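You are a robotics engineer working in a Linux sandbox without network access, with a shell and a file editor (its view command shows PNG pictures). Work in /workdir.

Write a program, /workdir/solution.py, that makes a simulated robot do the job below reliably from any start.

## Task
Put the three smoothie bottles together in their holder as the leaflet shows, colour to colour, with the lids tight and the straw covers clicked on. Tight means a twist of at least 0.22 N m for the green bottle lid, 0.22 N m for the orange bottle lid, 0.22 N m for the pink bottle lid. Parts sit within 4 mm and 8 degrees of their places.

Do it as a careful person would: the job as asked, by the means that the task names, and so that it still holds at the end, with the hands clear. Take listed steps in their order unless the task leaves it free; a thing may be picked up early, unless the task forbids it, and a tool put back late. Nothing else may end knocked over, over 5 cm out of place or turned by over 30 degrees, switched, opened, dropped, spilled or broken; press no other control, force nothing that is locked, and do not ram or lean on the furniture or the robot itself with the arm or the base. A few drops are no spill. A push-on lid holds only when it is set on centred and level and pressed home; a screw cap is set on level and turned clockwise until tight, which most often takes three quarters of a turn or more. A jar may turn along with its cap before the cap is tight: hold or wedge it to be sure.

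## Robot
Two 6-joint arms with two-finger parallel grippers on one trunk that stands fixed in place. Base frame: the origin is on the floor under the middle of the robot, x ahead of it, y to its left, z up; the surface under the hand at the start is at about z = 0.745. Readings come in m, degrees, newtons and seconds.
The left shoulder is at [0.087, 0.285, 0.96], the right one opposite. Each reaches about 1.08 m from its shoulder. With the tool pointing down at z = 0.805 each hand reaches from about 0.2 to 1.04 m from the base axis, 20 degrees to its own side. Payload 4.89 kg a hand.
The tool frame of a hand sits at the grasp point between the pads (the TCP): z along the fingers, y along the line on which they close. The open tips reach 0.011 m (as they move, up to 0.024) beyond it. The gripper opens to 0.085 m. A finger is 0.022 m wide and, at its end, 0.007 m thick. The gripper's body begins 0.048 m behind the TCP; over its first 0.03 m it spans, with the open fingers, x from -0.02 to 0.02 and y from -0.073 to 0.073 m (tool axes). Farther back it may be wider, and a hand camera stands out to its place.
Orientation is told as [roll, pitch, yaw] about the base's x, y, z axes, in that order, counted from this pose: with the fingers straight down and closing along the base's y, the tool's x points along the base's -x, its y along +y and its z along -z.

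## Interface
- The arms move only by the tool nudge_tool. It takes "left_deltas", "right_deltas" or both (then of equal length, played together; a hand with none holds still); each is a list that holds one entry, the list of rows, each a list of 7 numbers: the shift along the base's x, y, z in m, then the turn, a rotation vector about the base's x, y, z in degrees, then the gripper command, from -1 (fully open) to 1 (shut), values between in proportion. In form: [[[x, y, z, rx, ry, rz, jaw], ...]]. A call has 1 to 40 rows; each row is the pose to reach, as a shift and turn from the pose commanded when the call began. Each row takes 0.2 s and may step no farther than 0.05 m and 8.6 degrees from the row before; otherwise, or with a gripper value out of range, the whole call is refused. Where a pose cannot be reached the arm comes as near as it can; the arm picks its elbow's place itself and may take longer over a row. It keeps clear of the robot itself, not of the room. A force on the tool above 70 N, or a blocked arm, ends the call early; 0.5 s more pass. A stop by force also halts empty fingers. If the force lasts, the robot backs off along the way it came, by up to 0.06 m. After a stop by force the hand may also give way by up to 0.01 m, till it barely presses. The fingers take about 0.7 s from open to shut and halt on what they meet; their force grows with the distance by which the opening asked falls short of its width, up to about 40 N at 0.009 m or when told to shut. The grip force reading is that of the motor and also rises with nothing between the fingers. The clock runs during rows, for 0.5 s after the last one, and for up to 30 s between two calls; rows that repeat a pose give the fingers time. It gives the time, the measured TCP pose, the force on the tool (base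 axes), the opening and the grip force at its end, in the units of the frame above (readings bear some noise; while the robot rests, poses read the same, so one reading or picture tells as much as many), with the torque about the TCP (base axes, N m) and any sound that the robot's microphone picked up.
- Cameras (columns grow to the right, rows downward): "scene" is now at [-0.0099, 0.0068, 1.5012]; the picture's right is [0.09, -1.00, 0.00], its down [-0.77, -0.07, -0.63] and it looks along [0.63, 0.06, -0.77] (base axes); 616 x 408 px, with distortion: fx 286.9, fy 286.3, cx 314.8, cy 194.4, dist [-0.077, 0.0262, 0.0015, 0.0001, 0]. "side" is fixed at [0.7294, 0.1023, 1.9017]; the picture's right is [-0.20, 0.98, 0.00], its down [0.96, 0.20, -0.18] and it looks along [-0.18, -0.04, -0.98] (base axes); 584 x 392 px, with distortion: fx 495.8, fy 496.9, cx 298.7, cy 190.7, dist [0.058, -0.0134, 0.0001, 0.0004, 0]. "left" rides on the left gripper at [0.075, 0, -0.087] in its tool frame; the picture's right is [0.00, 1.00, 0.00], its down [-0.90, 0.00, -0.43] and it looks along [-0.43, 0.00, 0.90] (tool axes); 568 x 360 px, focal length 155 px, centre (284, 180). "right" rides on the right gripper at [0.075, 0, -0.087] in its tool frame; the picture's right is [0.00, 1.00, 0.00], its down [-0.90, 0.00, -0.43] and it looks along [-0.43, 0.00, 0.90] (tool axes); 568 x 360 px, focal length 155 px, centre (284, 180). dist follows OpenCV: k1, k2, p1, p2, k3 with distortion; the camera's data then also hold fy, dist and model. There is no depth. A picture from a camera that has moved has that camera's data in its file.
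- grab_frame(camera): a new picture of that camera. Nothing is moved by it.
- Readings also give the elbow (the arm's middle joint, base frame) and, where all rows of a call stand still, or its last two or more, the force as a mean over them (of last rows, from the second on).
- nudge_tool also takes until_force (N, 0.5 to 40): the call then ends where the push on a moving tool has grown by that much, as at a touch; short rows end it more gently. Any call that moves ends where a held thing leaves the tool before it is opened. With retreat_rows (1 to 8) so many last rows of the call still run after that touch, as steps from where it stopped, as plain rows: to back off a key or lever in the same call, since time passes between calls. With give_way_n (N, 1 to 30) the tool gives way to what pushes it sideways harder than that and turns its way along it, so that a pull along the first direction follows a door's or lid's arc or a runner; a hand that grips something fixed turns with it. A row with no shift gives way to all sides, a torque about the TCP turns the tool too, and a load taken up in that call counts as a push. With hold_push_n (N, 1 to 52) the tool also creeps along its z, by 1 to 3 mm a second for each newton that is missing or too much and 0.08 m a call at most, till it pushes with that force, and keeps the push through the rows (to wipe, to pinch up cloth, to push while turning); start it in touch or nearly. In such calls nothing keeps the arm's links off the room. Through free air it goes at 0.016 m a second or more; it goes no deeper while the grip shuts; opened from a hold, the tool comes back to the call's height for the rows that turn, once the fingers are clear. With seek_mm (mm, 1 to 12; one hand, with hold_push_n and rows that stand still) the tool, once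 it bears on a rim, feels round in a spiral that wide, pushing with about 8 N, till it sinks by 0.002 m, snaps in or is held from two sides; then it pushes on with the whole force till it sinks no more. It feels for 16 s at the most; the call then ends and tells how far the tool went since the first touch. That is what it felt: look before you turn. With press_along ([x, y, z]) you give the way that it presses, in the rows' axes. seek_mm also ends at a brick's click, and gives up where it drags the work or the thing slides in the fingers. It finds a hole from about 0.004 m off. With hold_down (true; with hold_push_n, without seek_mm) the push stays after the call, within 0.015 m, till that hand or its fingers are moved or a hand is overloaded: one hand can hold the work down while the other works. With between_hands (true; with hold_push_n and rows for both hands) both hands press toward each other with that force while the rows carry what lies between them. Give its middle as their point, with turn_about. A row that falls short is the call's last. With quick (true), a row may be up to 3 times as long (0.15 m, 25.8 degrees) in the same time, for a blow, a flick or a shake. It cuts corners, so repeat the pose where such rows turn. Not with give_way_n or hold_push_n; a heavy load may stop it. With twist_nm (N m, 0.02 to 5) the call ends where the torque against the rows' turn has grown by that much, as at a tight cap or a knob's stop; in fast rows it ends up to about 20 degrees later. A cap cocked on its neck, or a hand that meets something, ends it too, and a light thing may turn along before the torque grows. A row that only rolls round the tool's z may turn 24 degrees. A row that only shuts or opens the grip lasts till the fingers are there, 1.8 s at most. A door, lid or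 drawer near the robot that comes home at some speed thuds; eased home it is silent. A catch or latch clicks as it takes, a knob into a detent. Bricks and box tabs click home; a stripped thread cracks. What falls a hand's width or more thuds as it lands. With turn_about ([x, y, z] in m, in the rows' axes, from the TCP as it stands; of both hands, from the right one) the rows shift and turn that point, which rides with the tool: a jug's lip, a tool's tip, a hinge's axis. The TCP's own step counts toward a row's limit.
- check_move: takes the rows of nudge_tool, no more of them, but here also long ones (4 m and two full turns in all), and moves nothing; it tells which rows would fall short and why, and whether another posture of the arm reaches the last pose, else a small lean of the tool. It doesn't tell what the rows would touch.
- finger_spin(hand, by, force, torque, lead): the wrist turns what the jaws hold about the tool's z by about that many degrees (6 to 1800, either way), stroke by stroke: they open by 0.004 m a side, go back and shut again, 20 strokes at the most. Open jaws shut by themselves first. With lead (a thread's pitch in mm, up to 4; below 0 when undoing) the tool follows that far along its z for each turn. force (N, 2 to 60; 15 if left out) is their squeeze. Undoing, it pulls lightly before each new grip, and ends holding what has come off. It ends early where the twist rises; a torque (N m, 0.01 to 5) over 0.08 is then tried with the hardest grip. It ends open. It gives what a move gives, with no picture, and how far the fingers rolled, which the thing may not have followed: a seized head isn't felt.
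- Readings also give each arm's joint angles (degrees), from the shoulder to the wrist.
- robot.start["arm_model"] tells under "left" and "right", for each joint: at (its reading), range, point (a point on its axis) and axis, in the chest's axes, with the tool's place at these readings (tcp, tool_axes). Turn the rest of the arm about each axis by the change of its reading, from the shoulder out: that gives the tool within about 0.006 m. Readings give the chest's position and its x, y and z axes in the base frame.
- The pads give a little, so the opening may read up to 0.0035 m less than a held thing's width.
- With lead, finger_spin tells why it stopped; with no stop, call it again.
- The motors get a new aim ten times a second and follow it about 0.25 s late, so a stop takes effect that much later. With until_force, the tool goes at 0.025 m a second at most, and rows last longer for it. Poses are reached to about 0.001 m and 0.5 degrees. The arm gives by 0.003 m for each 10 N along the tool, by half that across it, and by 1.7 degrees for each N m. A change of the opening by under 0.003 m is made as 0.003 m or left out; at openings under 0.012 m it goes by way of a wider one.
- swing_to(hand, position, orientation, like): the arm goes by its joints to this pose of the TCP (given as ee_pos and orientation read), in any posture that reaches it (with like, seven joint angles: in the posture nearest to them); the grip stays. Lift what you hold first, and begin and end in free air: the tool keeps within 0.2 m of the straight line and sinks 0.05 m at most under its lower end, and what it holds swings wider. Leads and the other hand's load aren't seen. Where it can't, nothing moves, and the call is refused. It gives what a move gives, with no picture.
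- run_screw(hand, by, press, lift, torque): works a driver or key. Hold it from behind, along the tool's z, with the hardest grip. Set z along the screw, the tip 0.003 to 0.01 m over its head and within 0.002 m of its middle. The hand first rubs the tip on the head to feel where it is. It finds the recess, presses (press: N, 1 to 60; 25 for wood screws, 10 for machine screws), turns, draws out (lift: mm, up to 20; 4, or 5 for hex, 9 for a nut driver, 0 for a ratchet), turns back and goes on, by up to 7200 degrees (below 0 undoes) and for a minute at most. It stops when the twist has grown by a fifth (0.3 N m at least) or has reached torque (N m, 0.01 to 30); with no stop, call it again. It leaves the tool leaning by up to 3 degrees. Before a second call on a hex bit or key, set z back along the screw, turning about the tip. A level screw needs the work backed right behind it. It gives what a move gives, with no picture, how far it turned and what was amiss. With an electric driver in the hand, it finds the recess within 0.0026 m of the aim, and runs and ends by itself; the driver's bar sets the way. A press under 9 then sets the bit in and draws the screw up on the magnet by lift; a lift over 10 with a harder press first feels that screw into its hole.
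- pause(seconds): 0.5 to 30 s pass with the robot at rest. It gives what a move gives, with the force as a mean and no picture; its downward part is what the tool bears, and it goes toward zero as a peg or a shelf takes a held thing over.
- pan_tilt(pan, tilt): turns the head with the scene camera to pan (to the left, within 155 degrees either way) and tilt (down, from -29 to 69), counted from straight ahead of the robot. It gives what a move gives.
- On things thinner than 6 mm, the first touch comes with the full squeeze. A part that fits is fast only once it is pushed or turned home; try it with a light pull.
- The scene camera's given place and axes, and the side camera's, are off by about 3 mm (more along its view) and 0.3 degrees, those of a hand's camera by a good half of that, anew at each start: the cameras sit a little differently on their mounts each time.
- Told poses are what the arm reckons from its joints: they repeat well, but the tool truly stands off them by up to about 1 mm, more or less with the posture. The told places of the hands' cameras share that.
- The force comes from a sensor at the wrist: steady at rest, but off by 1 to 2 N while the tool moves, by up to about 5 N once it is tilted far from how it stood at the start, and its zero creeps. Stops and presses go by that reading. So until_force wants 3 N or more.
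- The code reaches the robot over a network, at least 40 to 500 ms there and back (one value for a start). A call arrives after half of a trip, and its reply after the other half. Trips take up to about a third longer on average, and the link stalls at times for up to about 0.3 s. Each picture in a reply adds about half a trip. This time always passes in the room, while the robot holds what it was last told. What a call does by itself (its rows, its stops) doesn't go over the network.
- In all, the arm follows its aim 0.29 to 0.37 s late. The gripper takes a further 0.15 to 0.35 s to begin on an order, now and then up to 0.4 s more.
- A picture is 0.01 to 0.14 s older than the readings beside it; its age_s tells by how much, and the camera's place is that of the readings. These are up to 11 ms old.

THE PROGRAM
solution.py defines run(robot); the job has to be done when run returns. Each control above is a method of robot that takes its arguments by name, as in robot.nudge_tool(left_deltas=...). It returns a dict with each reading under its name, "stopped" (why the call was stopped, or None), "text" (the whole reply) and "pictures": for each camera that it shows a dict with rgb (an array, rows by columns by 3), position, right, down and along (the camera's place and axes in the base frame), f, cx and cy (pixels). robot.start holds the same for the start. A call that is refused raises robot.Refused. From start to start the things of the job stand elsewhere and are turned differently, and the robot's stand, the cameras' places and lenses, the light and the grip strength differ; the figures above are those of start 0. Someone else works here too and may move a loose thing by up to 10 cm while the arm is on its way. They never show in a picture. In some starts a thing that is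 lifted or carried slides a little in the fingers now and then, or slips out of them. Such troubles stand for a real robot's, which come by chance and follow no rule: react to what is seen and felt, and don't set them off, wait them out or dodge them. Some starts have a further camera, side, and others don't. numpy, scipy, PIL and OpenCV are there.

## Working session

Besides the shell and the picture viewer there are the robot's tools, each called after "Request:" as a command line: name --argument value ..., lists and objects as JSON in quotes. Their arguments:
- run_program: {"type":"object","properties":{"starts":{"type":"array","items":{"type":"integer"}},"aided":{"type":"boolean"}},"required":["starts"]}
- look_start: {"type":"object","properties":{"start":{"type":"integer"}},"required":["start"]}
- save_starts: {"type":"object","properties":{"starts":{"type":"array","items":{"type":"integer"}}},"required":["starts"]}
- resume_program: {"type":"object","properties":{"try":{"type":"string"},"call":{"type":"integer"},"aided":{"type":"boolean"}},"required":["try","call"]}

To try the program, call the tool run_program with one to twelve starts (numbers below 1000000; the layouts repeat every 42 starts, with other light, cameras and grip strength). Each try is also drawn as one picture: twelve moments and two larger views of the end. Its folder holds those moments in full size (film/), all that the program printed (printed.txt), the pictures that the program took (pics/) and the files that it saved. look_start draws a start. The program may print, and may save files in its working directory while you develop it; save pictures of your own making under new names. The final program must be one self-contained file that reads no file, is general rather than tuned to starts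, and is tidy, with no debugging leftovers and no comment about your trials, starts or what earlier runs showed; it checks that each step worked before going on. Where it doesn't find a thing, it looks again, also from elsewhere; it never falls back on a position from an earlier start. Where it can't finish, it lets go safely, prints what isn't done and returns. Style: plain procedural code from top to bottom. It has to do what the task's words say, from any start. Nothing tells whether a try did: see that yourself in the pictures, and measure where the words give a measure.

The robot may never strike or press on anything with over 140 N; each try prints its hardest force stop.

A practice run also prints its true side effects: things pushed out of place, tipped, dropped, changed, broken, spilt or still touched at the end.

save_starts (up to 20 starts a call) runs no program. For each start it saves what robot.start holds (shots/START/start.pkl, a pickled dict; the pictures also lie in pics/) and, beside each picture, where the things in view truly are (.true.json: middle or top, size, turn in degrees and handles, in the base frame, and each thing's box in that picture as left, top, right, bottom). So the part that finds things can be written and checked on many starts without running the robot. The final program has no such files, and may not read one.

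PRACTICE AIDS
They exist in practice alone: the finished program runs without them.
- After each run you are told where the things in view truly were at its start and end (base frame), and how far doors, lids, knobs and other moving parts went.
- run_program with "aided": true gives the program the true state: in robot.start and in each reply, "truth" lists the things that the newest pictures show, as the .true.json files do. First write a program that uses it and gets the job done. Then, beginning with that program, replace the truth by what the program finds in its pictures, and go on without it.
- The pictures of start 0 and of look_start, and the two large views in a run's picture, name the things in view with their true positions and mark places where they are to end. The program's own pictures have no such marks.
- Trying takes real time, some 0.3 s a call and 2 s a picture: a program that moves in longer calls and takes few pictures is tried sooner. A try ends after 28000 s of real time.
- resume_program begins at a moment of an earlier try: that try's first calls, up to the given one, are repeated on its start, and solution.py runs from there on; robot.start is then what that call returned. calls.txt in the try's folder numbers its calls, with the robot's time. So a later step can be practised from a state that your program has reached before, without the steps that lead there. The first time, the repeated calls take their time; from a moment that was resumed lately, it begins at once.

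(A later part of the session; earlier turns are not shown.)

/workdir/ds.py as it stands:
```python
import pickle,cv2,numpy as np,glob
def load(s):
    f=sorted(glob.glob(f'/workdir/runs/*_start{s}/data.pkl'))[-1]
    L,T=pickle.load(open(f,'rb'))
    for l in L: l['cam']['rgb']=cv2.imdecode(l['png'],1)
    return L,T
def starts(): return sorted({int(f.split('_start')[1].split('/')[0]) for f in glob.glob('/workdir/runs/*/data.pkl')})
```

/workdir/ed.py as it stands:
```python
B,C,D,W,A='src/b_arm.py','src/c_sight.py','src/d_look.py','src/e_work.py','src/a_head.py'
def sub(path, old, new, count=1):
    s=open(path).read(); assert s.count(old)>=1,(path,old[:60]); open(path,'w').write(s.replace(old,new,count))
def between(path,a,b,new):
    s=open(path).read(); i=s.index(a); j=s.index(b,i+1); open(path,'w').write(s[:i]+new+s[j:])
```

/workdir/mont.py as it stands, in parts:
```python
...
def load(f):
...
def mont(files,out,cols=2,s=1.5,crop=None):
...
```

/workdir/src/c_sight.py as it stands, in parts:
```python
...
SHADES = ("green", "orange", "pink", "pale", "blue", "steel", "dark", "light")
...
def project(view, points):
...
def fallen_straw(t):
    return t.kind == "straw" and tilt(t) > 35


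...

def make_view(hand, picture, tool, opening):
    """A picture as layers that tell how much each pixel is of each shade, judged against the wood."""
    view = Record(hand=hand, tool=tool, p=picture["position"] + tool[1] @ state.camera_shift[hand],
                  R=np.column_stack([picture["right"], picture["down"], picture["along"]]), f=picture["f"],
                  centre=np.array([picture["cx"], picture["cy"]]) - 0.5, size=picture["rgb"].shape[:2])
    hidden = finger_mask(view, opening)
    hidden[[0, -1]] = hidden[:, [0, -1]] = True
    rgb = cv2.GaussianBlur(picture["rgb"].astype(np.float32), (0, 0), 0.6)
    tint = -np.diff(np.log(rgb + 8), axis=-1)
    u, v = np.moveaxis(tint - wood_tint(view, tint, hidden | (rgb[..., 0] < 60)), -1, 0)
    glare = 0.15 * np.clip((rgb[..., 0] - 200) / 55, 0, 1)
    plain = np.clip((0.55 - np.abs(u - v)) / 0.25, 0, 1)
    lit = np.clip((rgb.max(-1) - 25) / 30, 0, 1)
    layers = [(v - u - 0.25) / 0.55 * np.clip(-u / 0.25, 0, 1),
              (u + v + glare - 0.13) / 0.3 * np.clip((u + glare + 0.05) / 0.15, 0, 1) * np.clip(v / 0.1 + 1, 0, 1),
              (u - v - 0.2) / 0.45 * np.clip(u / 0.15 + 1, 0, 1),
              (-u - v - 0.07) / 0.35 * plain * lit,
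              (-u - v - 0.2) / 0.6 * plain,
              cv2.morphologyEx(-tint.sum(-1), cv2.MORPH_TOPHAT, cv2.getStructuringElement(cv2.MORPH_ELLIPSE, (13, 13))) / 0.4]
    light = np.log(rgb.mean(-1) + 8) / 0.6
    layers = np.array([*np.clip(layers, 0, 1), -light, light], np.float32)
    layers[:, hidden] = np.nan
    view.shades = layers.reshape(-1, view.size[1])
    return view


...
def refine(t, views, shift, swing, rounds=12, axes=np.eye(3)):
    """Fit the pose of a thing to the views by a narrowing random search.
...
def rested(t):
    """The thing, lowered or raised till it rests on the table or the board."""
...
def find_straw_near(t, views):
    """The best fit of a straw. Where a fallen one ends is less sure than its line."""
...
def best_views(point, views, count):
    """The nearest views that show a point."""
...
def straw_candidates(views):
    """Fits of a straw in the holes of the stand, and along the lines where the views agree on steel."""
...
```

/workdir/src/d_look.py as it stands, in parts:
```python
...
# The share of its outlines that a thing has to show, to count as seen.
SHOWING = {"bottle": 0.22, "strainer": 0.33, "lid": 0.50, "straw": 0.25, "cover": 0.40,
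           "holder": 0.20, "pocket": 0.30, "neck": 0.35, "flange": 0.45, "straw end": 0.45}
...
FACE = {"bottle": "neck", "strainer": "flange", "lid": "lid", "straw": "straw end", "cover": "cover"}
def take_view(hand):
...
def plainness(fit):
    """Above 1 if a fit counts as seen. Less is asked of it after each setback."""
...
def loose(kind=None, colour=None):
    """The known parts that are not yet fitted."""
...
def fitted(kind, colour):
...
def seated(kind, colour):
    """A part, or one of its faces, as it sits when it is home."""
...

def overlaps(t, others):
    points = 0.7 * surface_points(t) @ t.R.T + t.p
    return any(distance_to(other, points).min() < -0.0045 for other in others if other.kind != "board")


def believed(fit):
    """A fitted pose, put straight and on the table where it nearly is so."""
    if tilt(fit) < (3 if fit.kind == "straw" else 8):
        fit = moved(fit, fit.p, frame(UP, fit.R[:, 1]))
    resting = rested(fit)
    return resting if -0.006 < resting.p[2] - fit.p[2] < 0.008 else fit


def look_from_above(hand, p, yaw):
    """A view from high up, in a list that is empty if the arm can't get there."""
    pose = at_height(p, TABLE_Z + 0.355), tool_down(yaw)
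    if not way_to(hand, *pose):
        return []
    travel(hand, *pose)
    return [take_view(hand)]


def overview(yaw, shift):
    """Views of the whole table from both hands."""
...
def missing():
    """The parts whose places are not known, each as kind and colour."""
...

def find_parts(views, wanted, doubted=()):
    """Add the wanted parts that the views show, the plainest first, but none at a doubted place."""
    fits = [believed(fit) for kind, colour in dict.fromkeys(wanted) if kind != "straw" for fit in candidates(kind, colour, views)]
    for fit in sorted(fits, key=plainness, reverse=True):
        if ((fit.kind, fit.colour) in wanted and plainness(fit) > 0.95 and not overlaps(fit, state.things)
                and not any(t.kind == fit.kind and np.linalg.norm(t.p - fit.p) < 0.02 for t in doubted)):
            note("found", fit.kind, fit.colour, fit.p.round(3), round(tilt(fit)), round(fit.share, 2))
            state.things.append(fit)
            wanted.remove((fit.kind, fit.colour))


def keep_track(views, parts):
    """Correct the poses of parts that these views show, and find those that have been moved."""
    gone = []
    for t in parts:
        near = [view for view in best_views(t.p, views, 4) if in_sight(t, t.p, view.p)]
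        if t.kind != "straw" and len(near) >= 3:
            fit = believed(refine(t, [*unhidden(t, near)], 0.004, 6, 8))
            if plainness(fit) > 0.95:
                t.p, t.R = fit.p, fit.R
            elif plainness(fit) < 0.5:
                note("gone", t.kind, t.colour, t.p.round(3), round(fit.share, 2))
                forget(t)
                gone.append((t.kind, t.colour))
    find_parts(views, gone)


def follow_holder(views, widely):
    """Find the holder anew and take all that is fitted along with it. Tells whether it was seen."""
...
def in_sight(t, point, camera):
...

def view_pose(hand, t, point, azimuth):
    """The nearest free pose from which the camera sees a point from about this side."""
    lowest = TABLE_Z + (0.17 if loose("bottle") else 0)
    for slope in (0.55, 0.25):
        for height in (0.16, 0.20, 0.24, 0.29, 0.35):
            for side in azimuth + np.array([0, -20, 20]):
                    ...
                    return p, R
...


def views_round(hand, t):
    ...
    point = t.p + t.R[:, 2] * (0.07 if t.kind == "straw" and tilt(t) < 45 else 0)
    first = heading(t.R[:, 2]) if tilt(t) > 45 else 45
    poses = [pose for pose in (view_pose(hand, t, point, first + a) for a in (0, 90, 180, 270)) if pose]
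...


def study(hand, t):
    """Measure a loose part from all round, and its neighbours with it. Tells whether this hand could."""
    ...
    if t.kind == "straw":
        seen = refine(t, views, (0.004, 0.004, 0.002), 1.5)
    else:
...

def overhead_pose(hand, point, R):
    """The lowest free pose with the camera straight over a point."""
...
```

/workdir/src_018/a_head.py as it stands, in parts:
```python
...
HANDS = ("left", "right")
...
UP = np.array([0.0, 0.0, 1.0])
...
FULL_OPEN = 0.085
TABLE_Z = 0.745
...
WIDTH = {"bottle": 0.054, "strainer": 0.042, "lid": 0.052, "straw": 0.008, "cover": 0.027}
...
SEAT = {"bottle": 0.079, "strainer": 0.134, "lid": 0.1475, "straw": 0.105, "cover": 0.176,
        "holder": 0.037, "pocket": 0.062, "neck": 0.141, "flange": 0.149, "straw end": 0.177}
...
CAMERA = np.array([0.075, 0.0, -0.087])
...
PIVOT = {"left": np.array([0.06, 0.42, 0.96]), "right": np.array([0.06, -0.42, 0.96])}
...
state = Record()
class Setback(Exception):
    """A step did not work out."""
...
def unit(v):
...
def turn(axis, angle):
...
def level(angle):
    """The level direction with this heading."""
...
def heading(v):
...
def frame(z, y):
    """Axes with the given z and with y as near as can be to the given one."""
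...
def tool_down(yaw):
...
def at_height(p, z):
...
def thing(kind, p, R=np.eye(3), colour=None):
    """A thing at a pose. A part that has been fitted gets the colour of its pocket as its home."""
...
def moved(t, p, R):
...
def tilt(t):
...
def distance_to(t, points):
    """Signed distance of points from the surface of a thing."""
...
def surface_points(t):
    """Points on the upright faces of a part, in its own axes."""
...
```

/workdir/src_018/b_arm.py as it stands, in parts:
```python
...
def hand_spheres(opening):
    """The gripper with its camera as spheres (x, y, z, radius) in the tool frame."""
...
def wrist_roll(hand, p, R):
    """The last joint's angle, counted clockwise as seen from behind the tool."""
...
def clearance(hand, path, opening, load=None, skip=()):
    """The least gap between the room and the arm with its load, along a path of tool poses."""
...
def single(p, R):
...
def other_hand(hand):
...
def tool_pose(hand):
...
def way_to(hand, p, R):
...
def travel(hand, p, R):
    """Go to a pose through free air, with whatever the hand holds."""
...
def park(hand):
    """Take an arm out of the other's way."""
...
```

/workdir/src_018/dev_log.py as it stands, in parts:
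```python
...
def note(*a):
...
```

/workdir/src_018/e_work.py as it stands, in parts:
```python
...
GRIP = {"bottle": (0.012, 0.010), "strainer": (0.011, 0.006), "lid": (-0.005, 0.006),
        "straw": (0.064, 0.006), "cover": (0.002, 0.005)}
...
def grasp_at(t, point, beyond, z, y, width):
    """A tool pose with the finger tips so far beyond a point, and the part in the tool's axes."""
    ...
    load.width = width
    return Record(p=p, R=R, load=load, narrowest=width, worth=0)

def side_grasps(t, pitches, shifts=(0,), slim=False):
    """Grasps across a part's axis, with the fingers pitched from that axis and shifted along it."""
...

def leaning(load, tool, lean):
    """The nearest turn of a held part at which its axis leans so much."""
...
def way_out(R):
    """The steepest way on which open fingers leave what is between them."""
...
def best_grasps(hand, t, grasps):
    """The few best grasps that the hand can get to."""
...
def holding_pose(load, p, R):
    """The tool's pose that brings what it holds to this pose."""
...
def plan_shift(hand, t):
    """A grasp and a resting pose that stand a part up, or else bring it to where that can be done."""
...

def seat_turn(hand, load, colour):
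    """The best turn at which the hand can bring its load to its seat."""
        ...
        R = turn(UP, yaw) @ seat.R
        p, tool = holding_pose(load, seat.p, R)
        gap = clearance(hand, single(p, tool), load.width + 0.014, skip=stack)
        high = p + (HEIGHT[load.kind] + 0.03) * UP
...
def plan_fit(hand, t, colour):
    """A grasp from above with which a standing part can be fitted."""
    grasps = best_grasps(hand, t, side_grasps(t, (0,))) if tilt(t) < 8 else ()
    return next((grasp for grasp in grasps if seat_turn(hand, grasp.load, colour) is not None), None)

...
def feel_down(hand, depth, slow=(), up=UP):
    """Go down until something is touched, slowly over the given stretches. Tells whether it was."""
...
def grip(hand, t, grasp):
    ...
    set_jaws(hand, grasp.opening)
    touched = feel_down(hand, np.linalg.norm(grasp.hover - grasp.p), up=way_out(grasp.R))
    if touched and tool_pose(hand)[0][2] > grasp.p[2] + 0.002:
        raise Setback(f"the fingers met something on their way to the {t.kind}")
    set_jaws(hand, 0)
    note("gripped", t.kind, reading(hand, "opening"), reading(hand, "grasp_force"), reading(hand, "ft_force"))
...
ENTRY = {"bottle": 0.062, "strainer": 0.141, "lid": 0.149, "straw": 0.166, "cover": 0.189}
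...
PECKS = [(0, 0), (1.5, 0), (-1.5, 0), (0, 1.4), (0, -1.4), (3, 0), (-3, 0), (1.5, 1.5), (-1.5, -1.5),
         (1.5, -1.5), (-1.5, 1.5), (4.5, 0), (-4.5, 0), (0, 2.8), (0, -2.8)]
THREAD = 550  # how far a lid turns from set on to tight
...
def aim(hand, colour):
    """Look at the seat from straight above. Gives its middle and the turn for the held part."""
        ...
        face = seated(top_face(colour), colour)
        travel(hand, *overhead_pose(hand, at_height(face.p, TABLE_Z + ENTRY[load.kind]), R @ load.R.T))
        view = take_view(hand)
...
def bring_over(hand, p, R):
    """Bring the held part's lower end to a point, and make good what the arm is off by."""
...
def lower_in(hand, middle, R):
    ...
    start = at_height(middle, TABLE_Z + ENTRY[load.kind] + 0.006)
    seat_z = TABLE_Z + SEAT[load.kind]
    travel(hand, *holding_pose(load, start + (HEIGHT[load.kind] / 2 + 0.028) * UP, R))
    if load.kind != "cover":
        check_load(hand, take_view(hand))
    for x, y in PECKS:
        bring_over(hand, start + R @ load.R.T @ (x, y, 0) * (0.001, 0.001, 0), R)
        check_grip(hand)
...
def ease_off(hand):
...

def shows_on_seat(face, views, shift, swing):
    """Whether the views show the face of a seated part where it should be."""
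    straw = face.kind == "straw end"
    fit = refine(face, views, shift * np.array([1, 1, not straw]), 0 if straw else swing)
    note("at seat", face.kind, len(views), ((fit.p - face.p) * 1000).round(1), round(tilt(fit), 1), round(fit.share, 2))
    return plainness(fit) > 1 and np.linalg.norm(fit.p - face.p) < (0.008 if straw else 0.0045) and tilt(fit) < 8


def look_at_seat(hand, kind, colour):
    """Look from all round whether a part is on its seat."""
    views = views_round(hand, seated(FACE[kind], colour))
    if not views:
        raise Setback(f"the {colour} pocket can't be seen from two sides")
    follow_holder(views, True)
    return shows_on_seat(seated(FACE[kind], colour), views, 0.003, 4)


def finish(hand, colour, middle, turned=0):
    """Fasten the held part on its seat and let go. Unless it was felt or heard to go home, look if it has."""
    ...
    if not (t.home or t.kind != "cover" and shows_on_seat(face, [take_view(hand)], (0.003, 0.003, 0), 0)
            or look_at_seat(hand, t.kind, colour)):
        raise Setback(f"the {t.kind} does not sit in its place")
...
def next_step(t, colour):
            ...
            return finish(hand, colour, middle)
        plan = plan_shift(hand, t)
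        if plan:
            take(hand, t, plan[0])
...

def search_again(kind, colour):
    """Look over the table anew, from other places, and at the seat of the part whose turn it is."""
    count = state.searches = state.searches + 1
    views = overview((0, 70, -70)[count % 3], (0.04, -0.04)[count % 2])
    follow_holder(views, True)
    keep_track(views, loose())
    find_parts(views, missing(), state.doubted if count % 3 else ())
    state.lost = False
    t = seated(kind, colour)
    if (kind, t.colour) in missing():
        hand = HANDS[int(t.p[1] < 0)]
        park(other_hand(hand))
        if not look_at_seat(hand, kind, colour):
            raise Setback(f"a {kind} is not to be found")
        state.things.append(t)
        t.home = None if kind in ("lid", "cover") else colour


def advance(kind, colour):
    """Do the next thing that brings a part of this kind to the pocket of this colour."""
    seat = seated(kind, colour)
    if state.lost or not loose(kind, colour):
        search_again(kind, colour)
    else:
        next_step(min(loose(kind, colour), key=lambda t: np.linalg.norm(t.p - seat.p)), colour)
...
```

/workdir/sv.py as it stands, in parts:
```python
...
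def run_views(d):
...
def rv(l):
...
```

```bash
cd /workdir && cat > t38.py <<'EOF'
from sv import *
import sys
from mont import mont
ims=[]
K=cv2.getStructuringElement(cv2.MORPH_ELLIPSE,(13,13))
for d,sel in [('018_start81',lambda l:418<l['call']<434)]+[(f'014_start{s}',lambda l:'overview' in l['tag'] and 'survey' not in l['tag']) for s in (5,22,27)]:
    L,things=run_views(d)
    if d[:3]=='018': things=pickle.loads(pickle.load(open(f'runs/{d}/states.pkl','rb'))[418])['things']
    state.things=things; state.holder=[t for t in things if t.kind=='holder'][0]
    state.table=state.holder.p[:2]+(-.17,-.78),state.holder.p[:2]+(.62,.78)
    views=[rv(l) for l in L if sel(l)]
    for v in best_views(state.holder.p,views,3)[::2]:
        rgb=cv2.GaussianBlur(v.rgb.astype(np.float32),(0,0),.6); light=np.log(rgb.mean(-1)+8)/.6
        st=v.shades.reshape(len(SHADES),*v.size)[5]
        bh=cv2.morphologyEx(light,cv2.MORPH_BLACKHAT,K); th=cv2.morphologyEx(light,cv2.MORPH_TOPHAT,K)
        c=project(v,state.holder.p+(.05,0,0)); 
        for im in (v.rgb[:,:,::-1].copy(),*[cv2.cvtColor((np.clip(np.nan_to_num(a),0,1)*255).astype(np.uint8),8) for a in (st,bh,th)]):
            ims.append(cv2.resize(cv2.getRectSubPix(im,(160,160),tuple(map(float,c))),(320,320),interpolation=cv2.INTER_CUBIC))
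mont(ims,'v/a.png',4,1)
EOF
python t38.py
```

```text
(no output)
```

View /workdir/v/a.png

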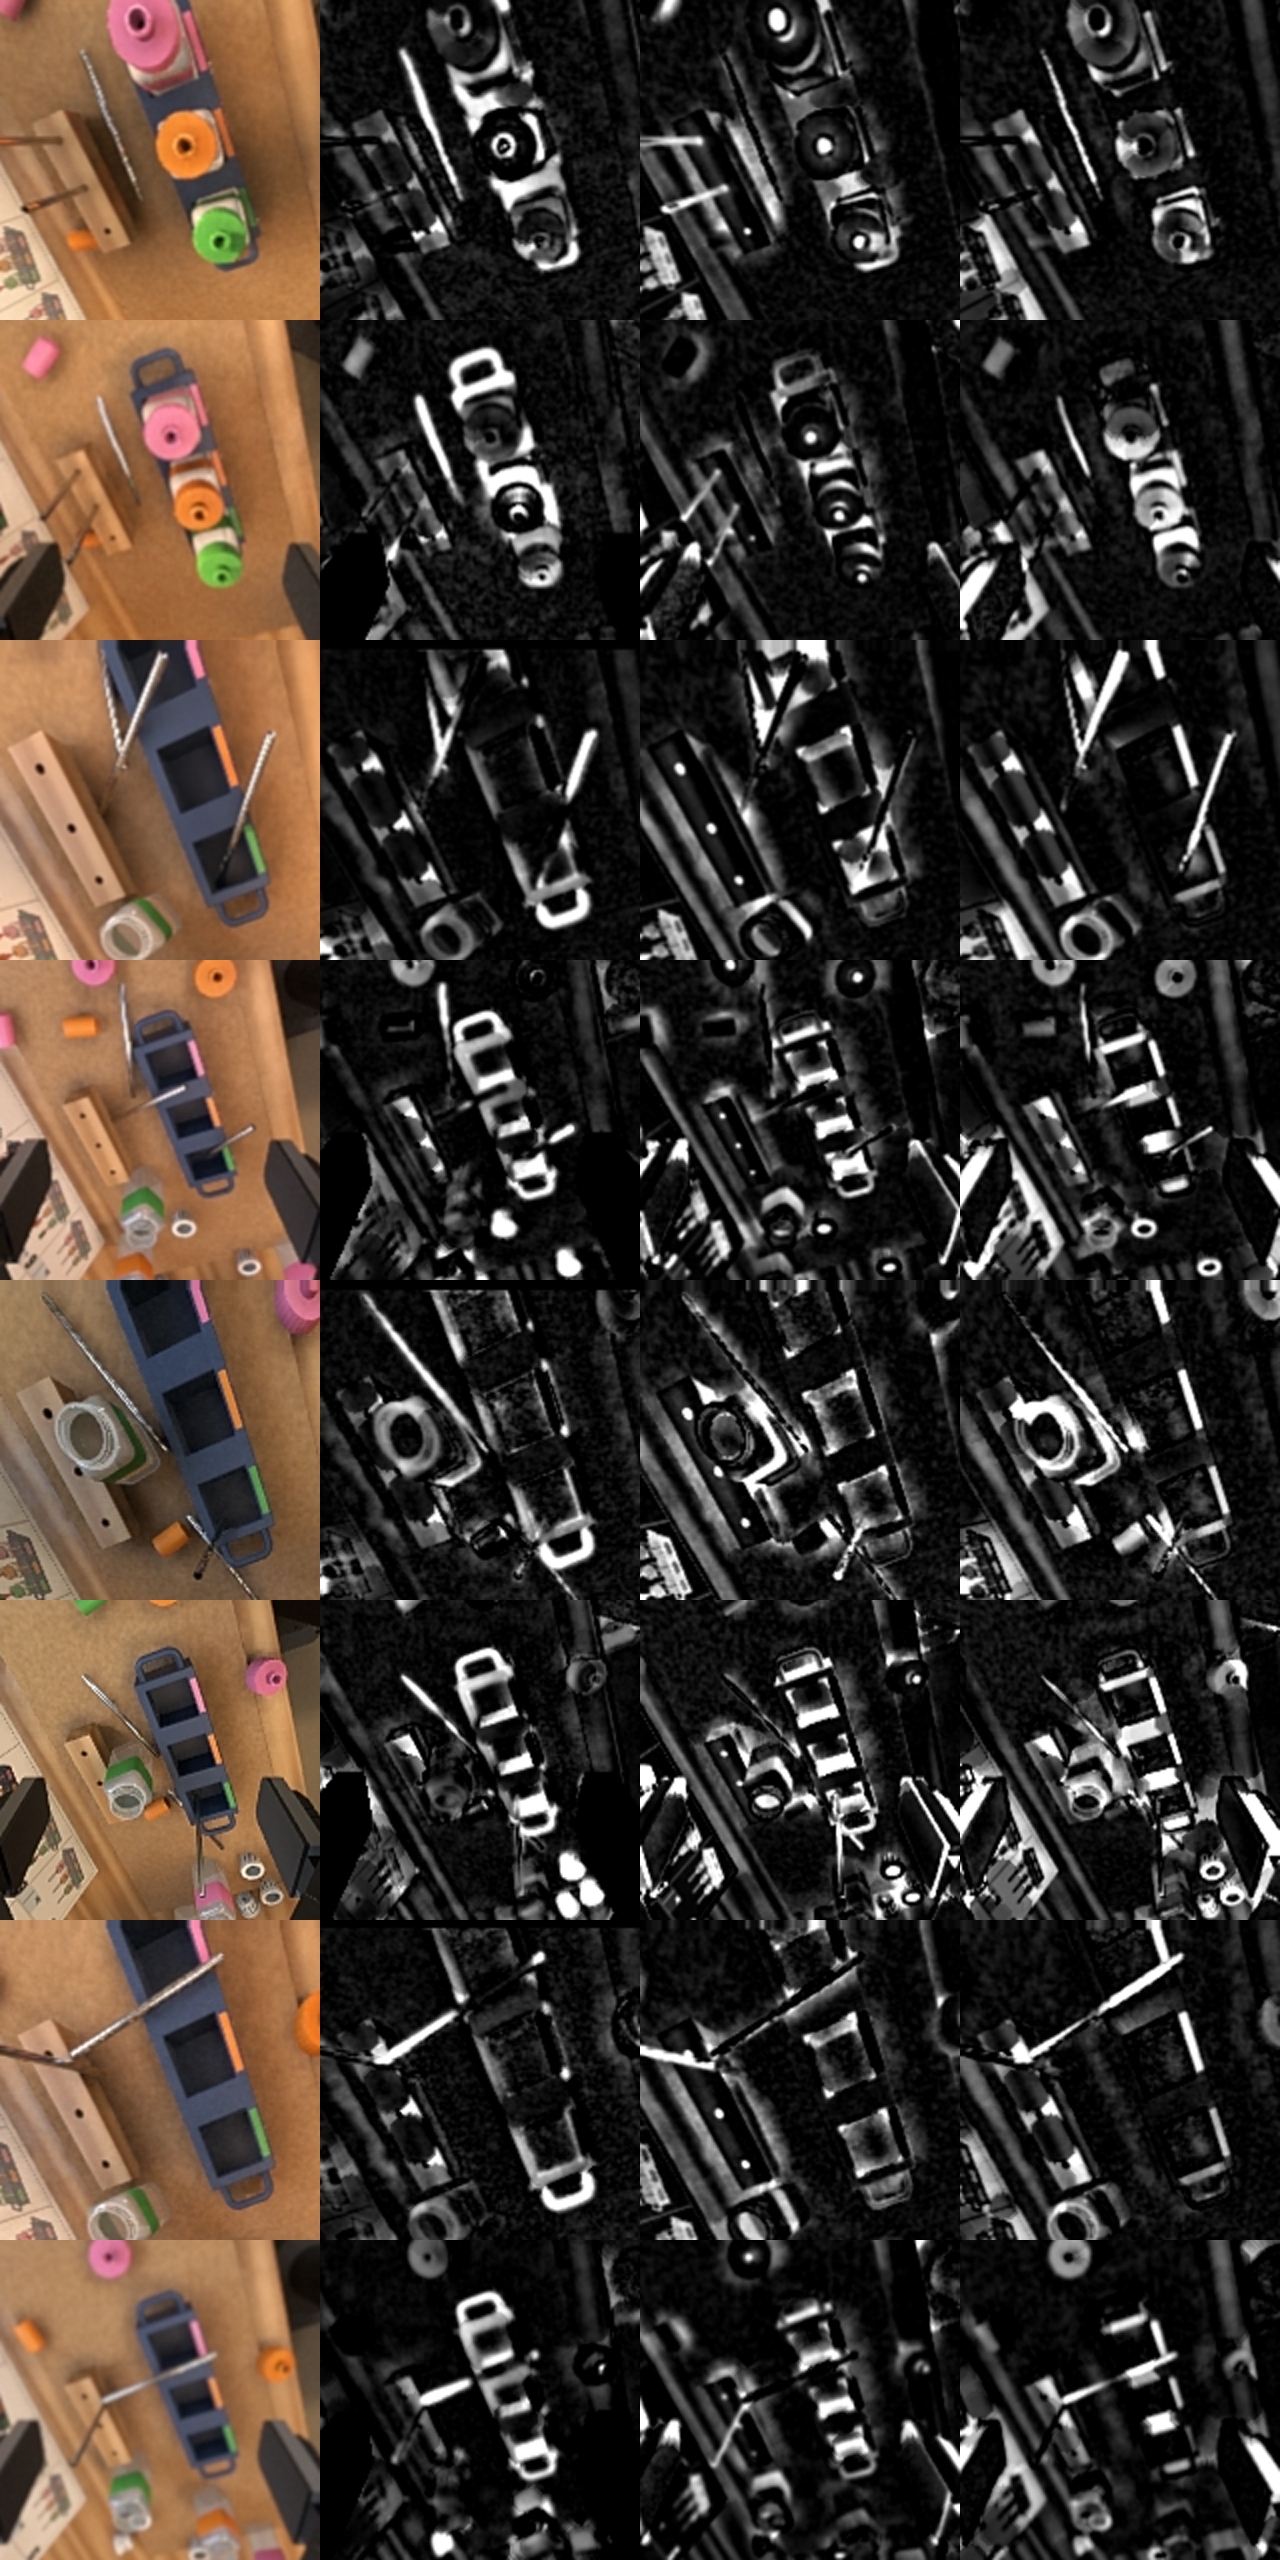

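```bash
cd /workdir && cat > /tmp/e1.py <<'EOF'
exec(open('/workdir/ed.py').read())
sub(C,'''              cv2.morphologyEx(-tint.sum(-1), cv2.MORPH_TOPHAT, cv2.getStructuringElement(cv2.MORPH_ELLIPSE, (13, 13))) / 0.4]
    light = np.log(rgb.mean(-1) + 8) / 0.6
''','''              np.maximum(ridges(-tint.sum(-1) / 0.4), ridges(-light))]
''')
sub(C,'''    layers = [(v - u - 0.25)''','''    light = np.log(rgb.mean(-1) + 8) / 0.6
    layers = [(v - u - 0.25)''')
sub(C,'''def make_view(''','''def ridges(layer):
    """How far thin lines stand out from what is round them."""
    return cv2.morphologyEx(layer, cv2.MORPH_TOPHAT, cv2.getStructuringElement(cv2.MORPH_ELLIPSE, (13, 13)))


def make_view(''')
sub(C,'tilt(t) > 35','tilt(t) > 4')
EOF
python /tmp/e1.py && timeout 550 python t37.py | grep -v " 0.841\] 0 "
```

```text
018_start81 7 {(0.706, 0.074, 0.761): 90, (0.756, 0.121, 0.841): 0, (0.756, 0.066, 0.841): 0} 2s
    [ 0.877 -0.419  0.815] 65 0.43 65 err [-100.  404. -278.] 0
    [0.704 0.056 0.762] 88 0.54 251 err [-1. -0. 19.] 90
    [ 0.867 -0.438  0.824] 25 0.35 24 err [-359.  337. -155.] 0
    [ 0.872 -0.417  0.796] 49 0.38 32 err [-162.  401. -247.] 0
014_start5 8 {(0.513, -0.15, 0.761): 90, (0.436, 0.03, 0.809): 58, (0.517, -0.07, 0.802): 60} 3s
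    [ 0.743 -0.578  0.818] 47 0.41 34 err [-287.  329. -223.] 90
    [ 0.719 -0.57   0.802] 49 0.37 31 err [-223.  360. -203.] 90
    [ 0.723 -0.599  0.819] 18 0.35 25 err [-386.  316.  -15.] 90
    [ 0.65  -0.572  0.842] 7 0.26 14 err [-402.  203.   30.] 90
014_start9 8 {(0.502, 0.249, 0.761): 90, (0.522, 0.169, 0.792): 112, (0.417, 0.092, 0.822): 59} 3s
    [ 0.723 -0.521  0.802] 48 0.41 36 err [-275.  541. -318.] 59
    [0.492 0.254 0.761] 89 0.52 221 err [ -0.   1. -11.] 90
    [ 0.787 -0.54   0.765] 58 0.37 35 err [-221.  504. -486.] 59
    [ 0.687 -0.514  0.79 ] 16 0.28 11 err [-494.  406. -179.] 59
014_start14 8 {(0.613, -0.208, 0.761): 90, (0.58, -0.051, 0.761): 90, (0.244, -0.18, 0.004): 90} 3s
    [ 0.688 -0.041  0.756] 91 0.47 55 err [   5. -108.   12.] 90
    [ 0.687 -0.041  0.77 ] 72 0.4 60 err [-13. 106. -12.] 90
    [ 0.611 -0.211  0.766] 91 0.47 142 err [-5.  2. -3.] 90
    [ 0.732 -0.563  0.831] 10 0.29 15 err [-226.  305.   34.] 90
014_start22 8 {(0.444, 0.23, 0.761): 90, (0.44, 0.186, 0.845): 12, (0.492, -0.002, 0.761): 90} 3s
    [ 0.695 -0.48   0.793] 61 0.36 39 err [-183.  413. -259.] 90
    [ 0.672 -0.499  0.83 ] 13 0.34 30 err [-207.  490.   35.] 90
    [ 0.719 -0.496  0.809] 35 0.32 15 err [-251.  473. -106.] 90
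    [ 0.68  -0.475  0.794] 42 0.36 22 err [-227.  425. -165.] 90
014_start27 8 {(0.496, -0.131, 0.811): 90, (0.588, -0.115, 0.84): 9, (0.229, -0.84, 0.004): 90} 3s
    [ 0.749 -0.628  0.815] 47 0.43 37 err [-190.  436. -252.] 9
    [ 0.727 -0.621  0.798] 51 0.4 38 err [-142.  455. -224.] 9
    [ 0.741 -0.67   0.815] 35 0.28 11 err [-222.  491. -205.] 9
    [ 0.69  -0.618  0.797] 10 0.32 18 err [-106.  501.  -55.] 9
```

```bash
cd /workdir && cat > /tmp/e1.py <<'EOF'
exec(open('/workdir/ed.py').read())
sub(C,'''np.maximum(ridges(-tint.sum(-1) / 0.4), ridges(-light))]''','''ridges(-tint.sum(-1)) / 0.4]''')
sub(C,'tilt(t) > 4','tilt(t) > 35')
# ---- look
sub(D,'"straw": 0.25,','"straw": 0.30,')
between(D,'def believed(','def look_from_above','''def believed(fit):
    """A fitted pose, put straight and on the table where it nearly is so."""
    if tilt(fit) < (3 if fit.kind == "straw" else 8):
        fit = moved(fit, fit.p, frame(UP, fit.R[:, 1]))
    elif fit.kind == "straw" and abs(tilt(fit) - 90) < 2:
        fit = moved(fit, fit.p, frame(level(heading(fit.R[:, 2])), fit.R[:, 1]))
    resting = rested(fit)
    return resting if -0.006 < resting.p[2] - fit.p[2] < 0.008 else fit


''')
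between(D,'def find_parts(','def keep_track','''def find_parts(views, wanted, doubted=(), search=candidates):
    """Add the wanted parts that the views show, the plainest first, but none at a doubted place."""
    fits = [believed(fit) for kind, colour in dict.fromkeys(wanted)
            for fit in (straw_candidates(views) if kind == "straw" else search(kind, colour, views))]
    for fit in sorted(fits, key=lambda fit: fit.merit / 100 if fit.kind == "straw" else plainness(fit), reverse=True):
        taken = any(t.kind == fit.kind and np.linalg.norm(t.p - fit.p) < 0.02 for t in (*doubted, *state.things))
        if (fit.kind, fit.colour) in wanted and plainness(fit) > 0.95 and not taken and not overlaps(fit):
            note("found", fit.kind, fit.colour, fit.p.round(3), round(tilt(fit)), round(fit.share, 2), search.__name__)
            state.things.append(fit)
            wanted.remove((fit.kind, fit.colour))


''')
between(D,'def overlaps(','def believed','''def overlaps(t):
    """Whether a part would be inside of another thing. Only a straw goes into the stand."""
    points = 0.7 * surface_points(t) @ t.R.T + t.p
    others = [other for other in state.things if other is not state.board
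              and not (t.kind == "straw" and other is state.stand)]
    return any(distance_to(other, points).min() < -0.0045 for other in others)


''')
between(D,'def view_pose(','def study','''def view_pose(hand, t, point, azimuth, slopes):
    """The nearest free pose from which the camera sees a point from about this side."""
    lowest = TABLE_Z + (0.17 if loose("bottle") else 0)
    for slope, height, side in product(slopes, (0.16, 0.20, 0.24, 0.29, 0.35), azimuth + np.array([0, -20, 20])):
        camera = point + height * (UP + slope * level(side))
        R = turn(level(side + 90), max(np.degrees(np.arctan(slope)) - 29, 0)) @ tool_down(side + 180)
        p = camera - R @ CAMERA
        if p[2] > lowest and clearance(hand, single(p, R), FULL_OPEN) >= 0.02 and in_sight(t, point, camera):
            return p, R
    return None


def views_round(hand, t):
    """Close views of a part from all round, or from the near side if it is far off. At least two, or none."""
    point = t.p + t.R[:, 2] * (0.07 if t.kind == "straw" and not fallen_straw(t) else 0)
    first = heading(t.R[:, 2]) if tilt(t) > 45 else 45
    poses = [*filter(None, (view_pose(hand, t, point, first + a, (0.55, 0.25)) for a in (0, 90, 180, 270)))]
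    if len(poses) < 2:
        first = heading(PIVOT[hand] - point)
        poses = [*filter(None, (view_pose(hand, t, point, first + a, (0.55, 1.2)) for a in (-55, 0, 55)))]
    poses.sort(key=lambda pose: wrist_roll(hand, *pose), reverse=bool(wrist_roll(hand, *state.aim[hand]) > 0))
    views = []
    for pose in poses if len(poses) >= 2 else ():
        if way_to(hand, *pose):
            travel(hand, *pose)
            views.append(take_view(hand))
    return views if len(views) >= 2 else []


''')
sub(D,'''        seen = refine(t, views, (0.004, 0.004, 0.002), 1.5)''','''        seen = find_straw_near(t, views)''')
# ---- work
sub(W,'''narrowest=width, worth=0)''','''narrowest=width, worth=0, deeper=0)''')
sub(W,'''def leaning(load''','''def straw_grasps(t):
    """Grasps of a straw that lies or leans: near either end, with a corner of the pads just beyond its axis."""
    for end, along, pitch, swing, side in product((1, -1), (0.06, 0.04, 0.02), (0, 30, 45, 60), (0, 30, -30, 60, -60), (1, -1)):
        upright = moved(t, t.p, t.R * (1, end, end))
        axis = upright.R[:, 2]
        y = turn(axis, swing) @ unit(np.cross(UP, axis))
        z = turn(y, -pitch) @ -axis
        sine, cosine = level(pitch)[1::-1]
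        if z[2] < -0.45:
            beyond = (0.001 - 0.011 * cosine) / sine if pitch else GRIP["straw"][1]
            grasp = grasp_at(upright, t.p + along * axis, beyond, z, side * y, WIDTH["straw"])
            grasp.deeper, grasp.worth = 0.005 * sine, -0.1 * abs(along - 0.04) + 1e-4 * min(pitch, 50)
            yield grasp


def leaning(load''')
sub(W,'''    grasps = best_grasps(hand, t, side_grasps(t, (0,))) if tilt(t) < 8 else ()
    return next((grasp for grasp in grasps if seat_turn(hand, grasp.load, colour) is not None), None)''','''    grasps = side_grasps(t, (0,)) if tilt(t) < 8 else straw_grasps(t) if t.kind == "straw" else ()
    return next((grasp for grasp in best_grasps(hand, t, grasps) if seat_turn(hand, grasp.load, colour) is not None), None)''')
sub(W,'''"""A grasp from above with which a standing part can be fitted."""''','''"""A grasp with which a standing part, or any straw, can be fitted."""''')
sub(W,'''def seat_turn(hand''','''def free_fall(load):
    """How far over its seat a straw is, when the fingers that hold it come to the lid."""
    lowest = ((hand_spheres(load.width)[:, :3] - load.p) @ load.R[:, 2]).min()
    return max(ENTRY["straw"] - SEAT["straw"] - lowest, 0) if load.kind == "straw" else 0


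def seat_turn(hand''')
sub(W,'''        p, tool = holding_pose(load, seat.p, R)
        gap''','''        p, tool = holding_pose(load, seat.p + free_fall(load) * UP, R)
        gap''')
sub(W,'''    touched = feel_down(hand, np.linalg.norm(grasp.hover - grasp.p), up=way_out(grasp.R))
    if touched and tool_pose(hand)[0][2] > grasp.p[2] + 0.002:
        raise Setback(f"the fingers met something on their way to the {t.kind}")
''','''    depth = np.linalg.norm(grasp.hover - grasp.p)
    if feel_down(hand, depth + grasp.deeper, [(depth, 1)] if grasp.deeper else (), way_out(grasp.R)):
        if tool_pose(hand)[0][2] > grasp.p[2] + 0.002:
            raise Setback(f"the fingers met something on their way to the {t.kind}")
        ease_off(hand)
''')
sub(W,'''        travel(hand, *overhead_pose(hand, at_height(face.p, TABLE_Z + ENTRY[load.kind]), R @ load.R.T))''','''        tool = frame(-UP, R @ load.R[1])
        travel(hand, *overhead_pose(hand, at_height(face.p, TABLE_Z + ENTRY[load.kind]), tool))''')
sub(W,'''    seat_z = TABLE_Z + SEAT[load.kind]
''','''    seat_z = TABLE_Z + SEAT[load.kind] + free_fall(load)
    tool = frame(-UP, R @ load.R[1])
''')
sub(W,'''    for x, y in PECKS:
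        bring_over(hand, start + R @ load.R.T @ (x, y, 0) * (0.001, 0.001, 0), R)''','''    for x, y in PECKS:
        bring_over(hand, start + tool @ (x, y, 0) / 1000, R)''')
sub(W,'''(4.5, 0), (-4.5, 0), (0, 2.8), (0, -2.8)]''','''(4.5, 0), (-4.5, 0), (0, 2.8), (0, -2.8), (6.5, 0), (-6.5, 0)]''')
between(W,'def shows_on_seat(','def look_at_seat','''def shows_on_seat(face, views, shift, swing):
    """Whether the views show the face of a seated part where it should be."""
    fit = refine(face, views, shift, swing)
    note("at seat", face.kind, len(views), ((fit.p - face.p) * 1000).round(1), round(tilt(fit), 1), round(fit.share, 2))
    return plainness(fit) > 1 and np.linalg.norm(fit.p - face.p) < 0.0045 and tilt(fit) < 8


''')
between(W,'def look_at_seat(','def finish','''def look_at_seat(hand, kind, colour):
    """Look from all round whether a part is on its seat. Gives that and the views."""
    views = views_round(hand, seated(FACE[kind], colour))
    if not views:
        raise Setback(f"the {colour} pocket can't be seen from two sides")
    follow_holder(views, True)
    return shows_on_seat(seated(FACE[kind], colour), views, 0.003, 4), views


''')
sub(W,'''            or look_at_seat(hand, t.kind, colour)):''','''            or look_at_seat(hand, t.kind, colour)[0]):''')
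sub(W,'''        plan = plan_shift(hand, t)
        if plan:''','''        plan = t.kind != "straw" and plan_shift(hand, t)
        if plan:''')
between(W,'def search_again(','def advance','''def search_again(kind, colour):
    """Look over the table anew, from other places, and on and round the seat of the part whose turn it is."""
    count = state.searches = state.searches + 1
    doubted = state.doubted if count % 3 else ()
    views = overview((0, 70, -70)[count % 3], (0.04, -0.04)[count % 2])
    follow_holder(views, True)
    keep_track(views, loose())
    state.lost = False
    t = seated(kind, colour)
    if (kind, t.colour) in missing():
        hand = HANDS[int(t.p[1] < 0)]
        park(other_hand(hand))
        there, close_views = look_at_seat(hand, kind, colour)
        views += close_views
        if there:
            state.things.append(t)
            t.home = None if kind in ("lid", "cover") else colour
    for search in (candidates, perched_candidates):
        find_parts(views, missing(), doubted, search)
    if not (loose(kind, colour) or t.home):
        raise Setback(f"a {kind} is not to be found")


''')
EOF
python /tmp/e1.py && grep -h "at seat straw" runs/018*/log.txt | head -50
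```

```text
 392  722.6 at seat straw end 1 [-1.1  3.1  0. ] 0.0 0.62
 426  780.4 at seat straw end 1 [-0.8  1.   0. ] 0.0 0.84
 459  834.7 at seat straw end 1 [-2.2 -0.6  0. ] 0.0 0.77
 454  955.1 at seat straw end 1 [-2.6  3.   0. ] 0.0 0.45
 479 1002.4 at seat straw end 1 [ 0.  -1.7  0. ] 0.0 0.69
 506 1053.3 at seat straw end 1 [-0.6  2.1  0. ] 0.0 0.71
 419  789.0 at seat straw end 1 [-4.6 -1.4  0. ] 0.0 0.39
 446  833.8 at seat straw end 1 [ 2.2 -3.1  0. ] 0.0 0.58
 473  885.2 at seat straw end 1 [-3.2  2.1  0. ] 0.0 0.68
 446  817.2 at seat straw end 1 [-1.2 -4.6  0. ] 0.0 0.31
 472  858.2 at seat straw end 1 [ 2.4 -2.4  0. ] 0.0 0.56
 500  906.5 at seat straw end 1 [-1.7  1.8  0. ] 0.0 0.7
 386  720.6 at seat straw end 1 [-1.9  2.8  0. ] 0.0 0.36
 413  763.3 at seat straw end 1 [ 2.7 -3.1  0. ] 0.0 0.5
 438  804.6 at seat straw end 1 [-2.2  2.3  0. ] 0.0 0.7
 393  708.8 at seat straw end 1 [  1.8 -11.    0. ] 0.0 0.44
 401  721.8 at seat straw end 4 [ 0.7 -3.8  0. ] 0.0 0.2
 434  773.1 at seat straw end 1 [ 0.1 -3.1  0. ] 0.0 0.52
 462  823.2 at seat straw end 1 [-1.9  1.6  0. ] 0.0 0.77
 484  939.9 at seat straw end 1 [0.5 3.5 0. ] 0.0 0.48
 516  998.0 at seat straw end 1 [-2.1  0.6  0. ] 0.0 0.85
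 547 1051.3 at seat straw end 1 [-1.4  2.9  0. ] 0.0 0.83
 456  868.9 at seat straw end 1 [-1.7  2.8  0. ] 0.0 0.53
 481  909.8 at seat straw end 1 [ 1.4 -2.7  0. ] 0.0 0.56
 507  952.8 at seat straw end 1 [0.2 2.2 0. ] 0.0 0.76
 377  677.5 at seat straw end 1 [ 4.5 -3.9  0. ] 0.0 0.25
 385  690.1 at seat straw end 4 [-0.7 -4.1  0. ] 0.0 0.22
 418  740.5 at seat straw end 1 [1.5 4.  0. ] 0.0 0.38
 443  779.8 at seat straw end 1 [-2.2  3.1  0. ] 0.0 0.59
 407  746.1 at seat straw end 1 [-2.9 -2.5  0. ] 0.0 0.42
 433  793.0 at seat straw end 1 [-0.1  2.6  0. ] 0.0 0.67
 458  833.5 at seat straw end 1 [-3.4 -2.6  0. ] 0.0 0.76
 404  943.3 at seat straw end 1 [  0.  -11.2   0. ] 0.0 0.39
 412  960.9 at seat straw end 4 [-2.9  0.2  0. ] 0.0 0.35
 437 1013.2 at seat straw end 1 [2.5 3.6 0. ] 0.0 0.58
 462 1065.5 at seat straw end 1 [-2.9 -3.   0. ] 0.0 0.68
 442  825.5 at seat straw end 4 [ 0.6 -1.9  0. ] 0.0 0.29
 469  870.3 at seat straw end 1 [-1.3 -2.3  0. ] 0.0 0.43
 496  914.9 at seat straw end 1 [-1.3  3.1  0. ] 0.0 0.78
```

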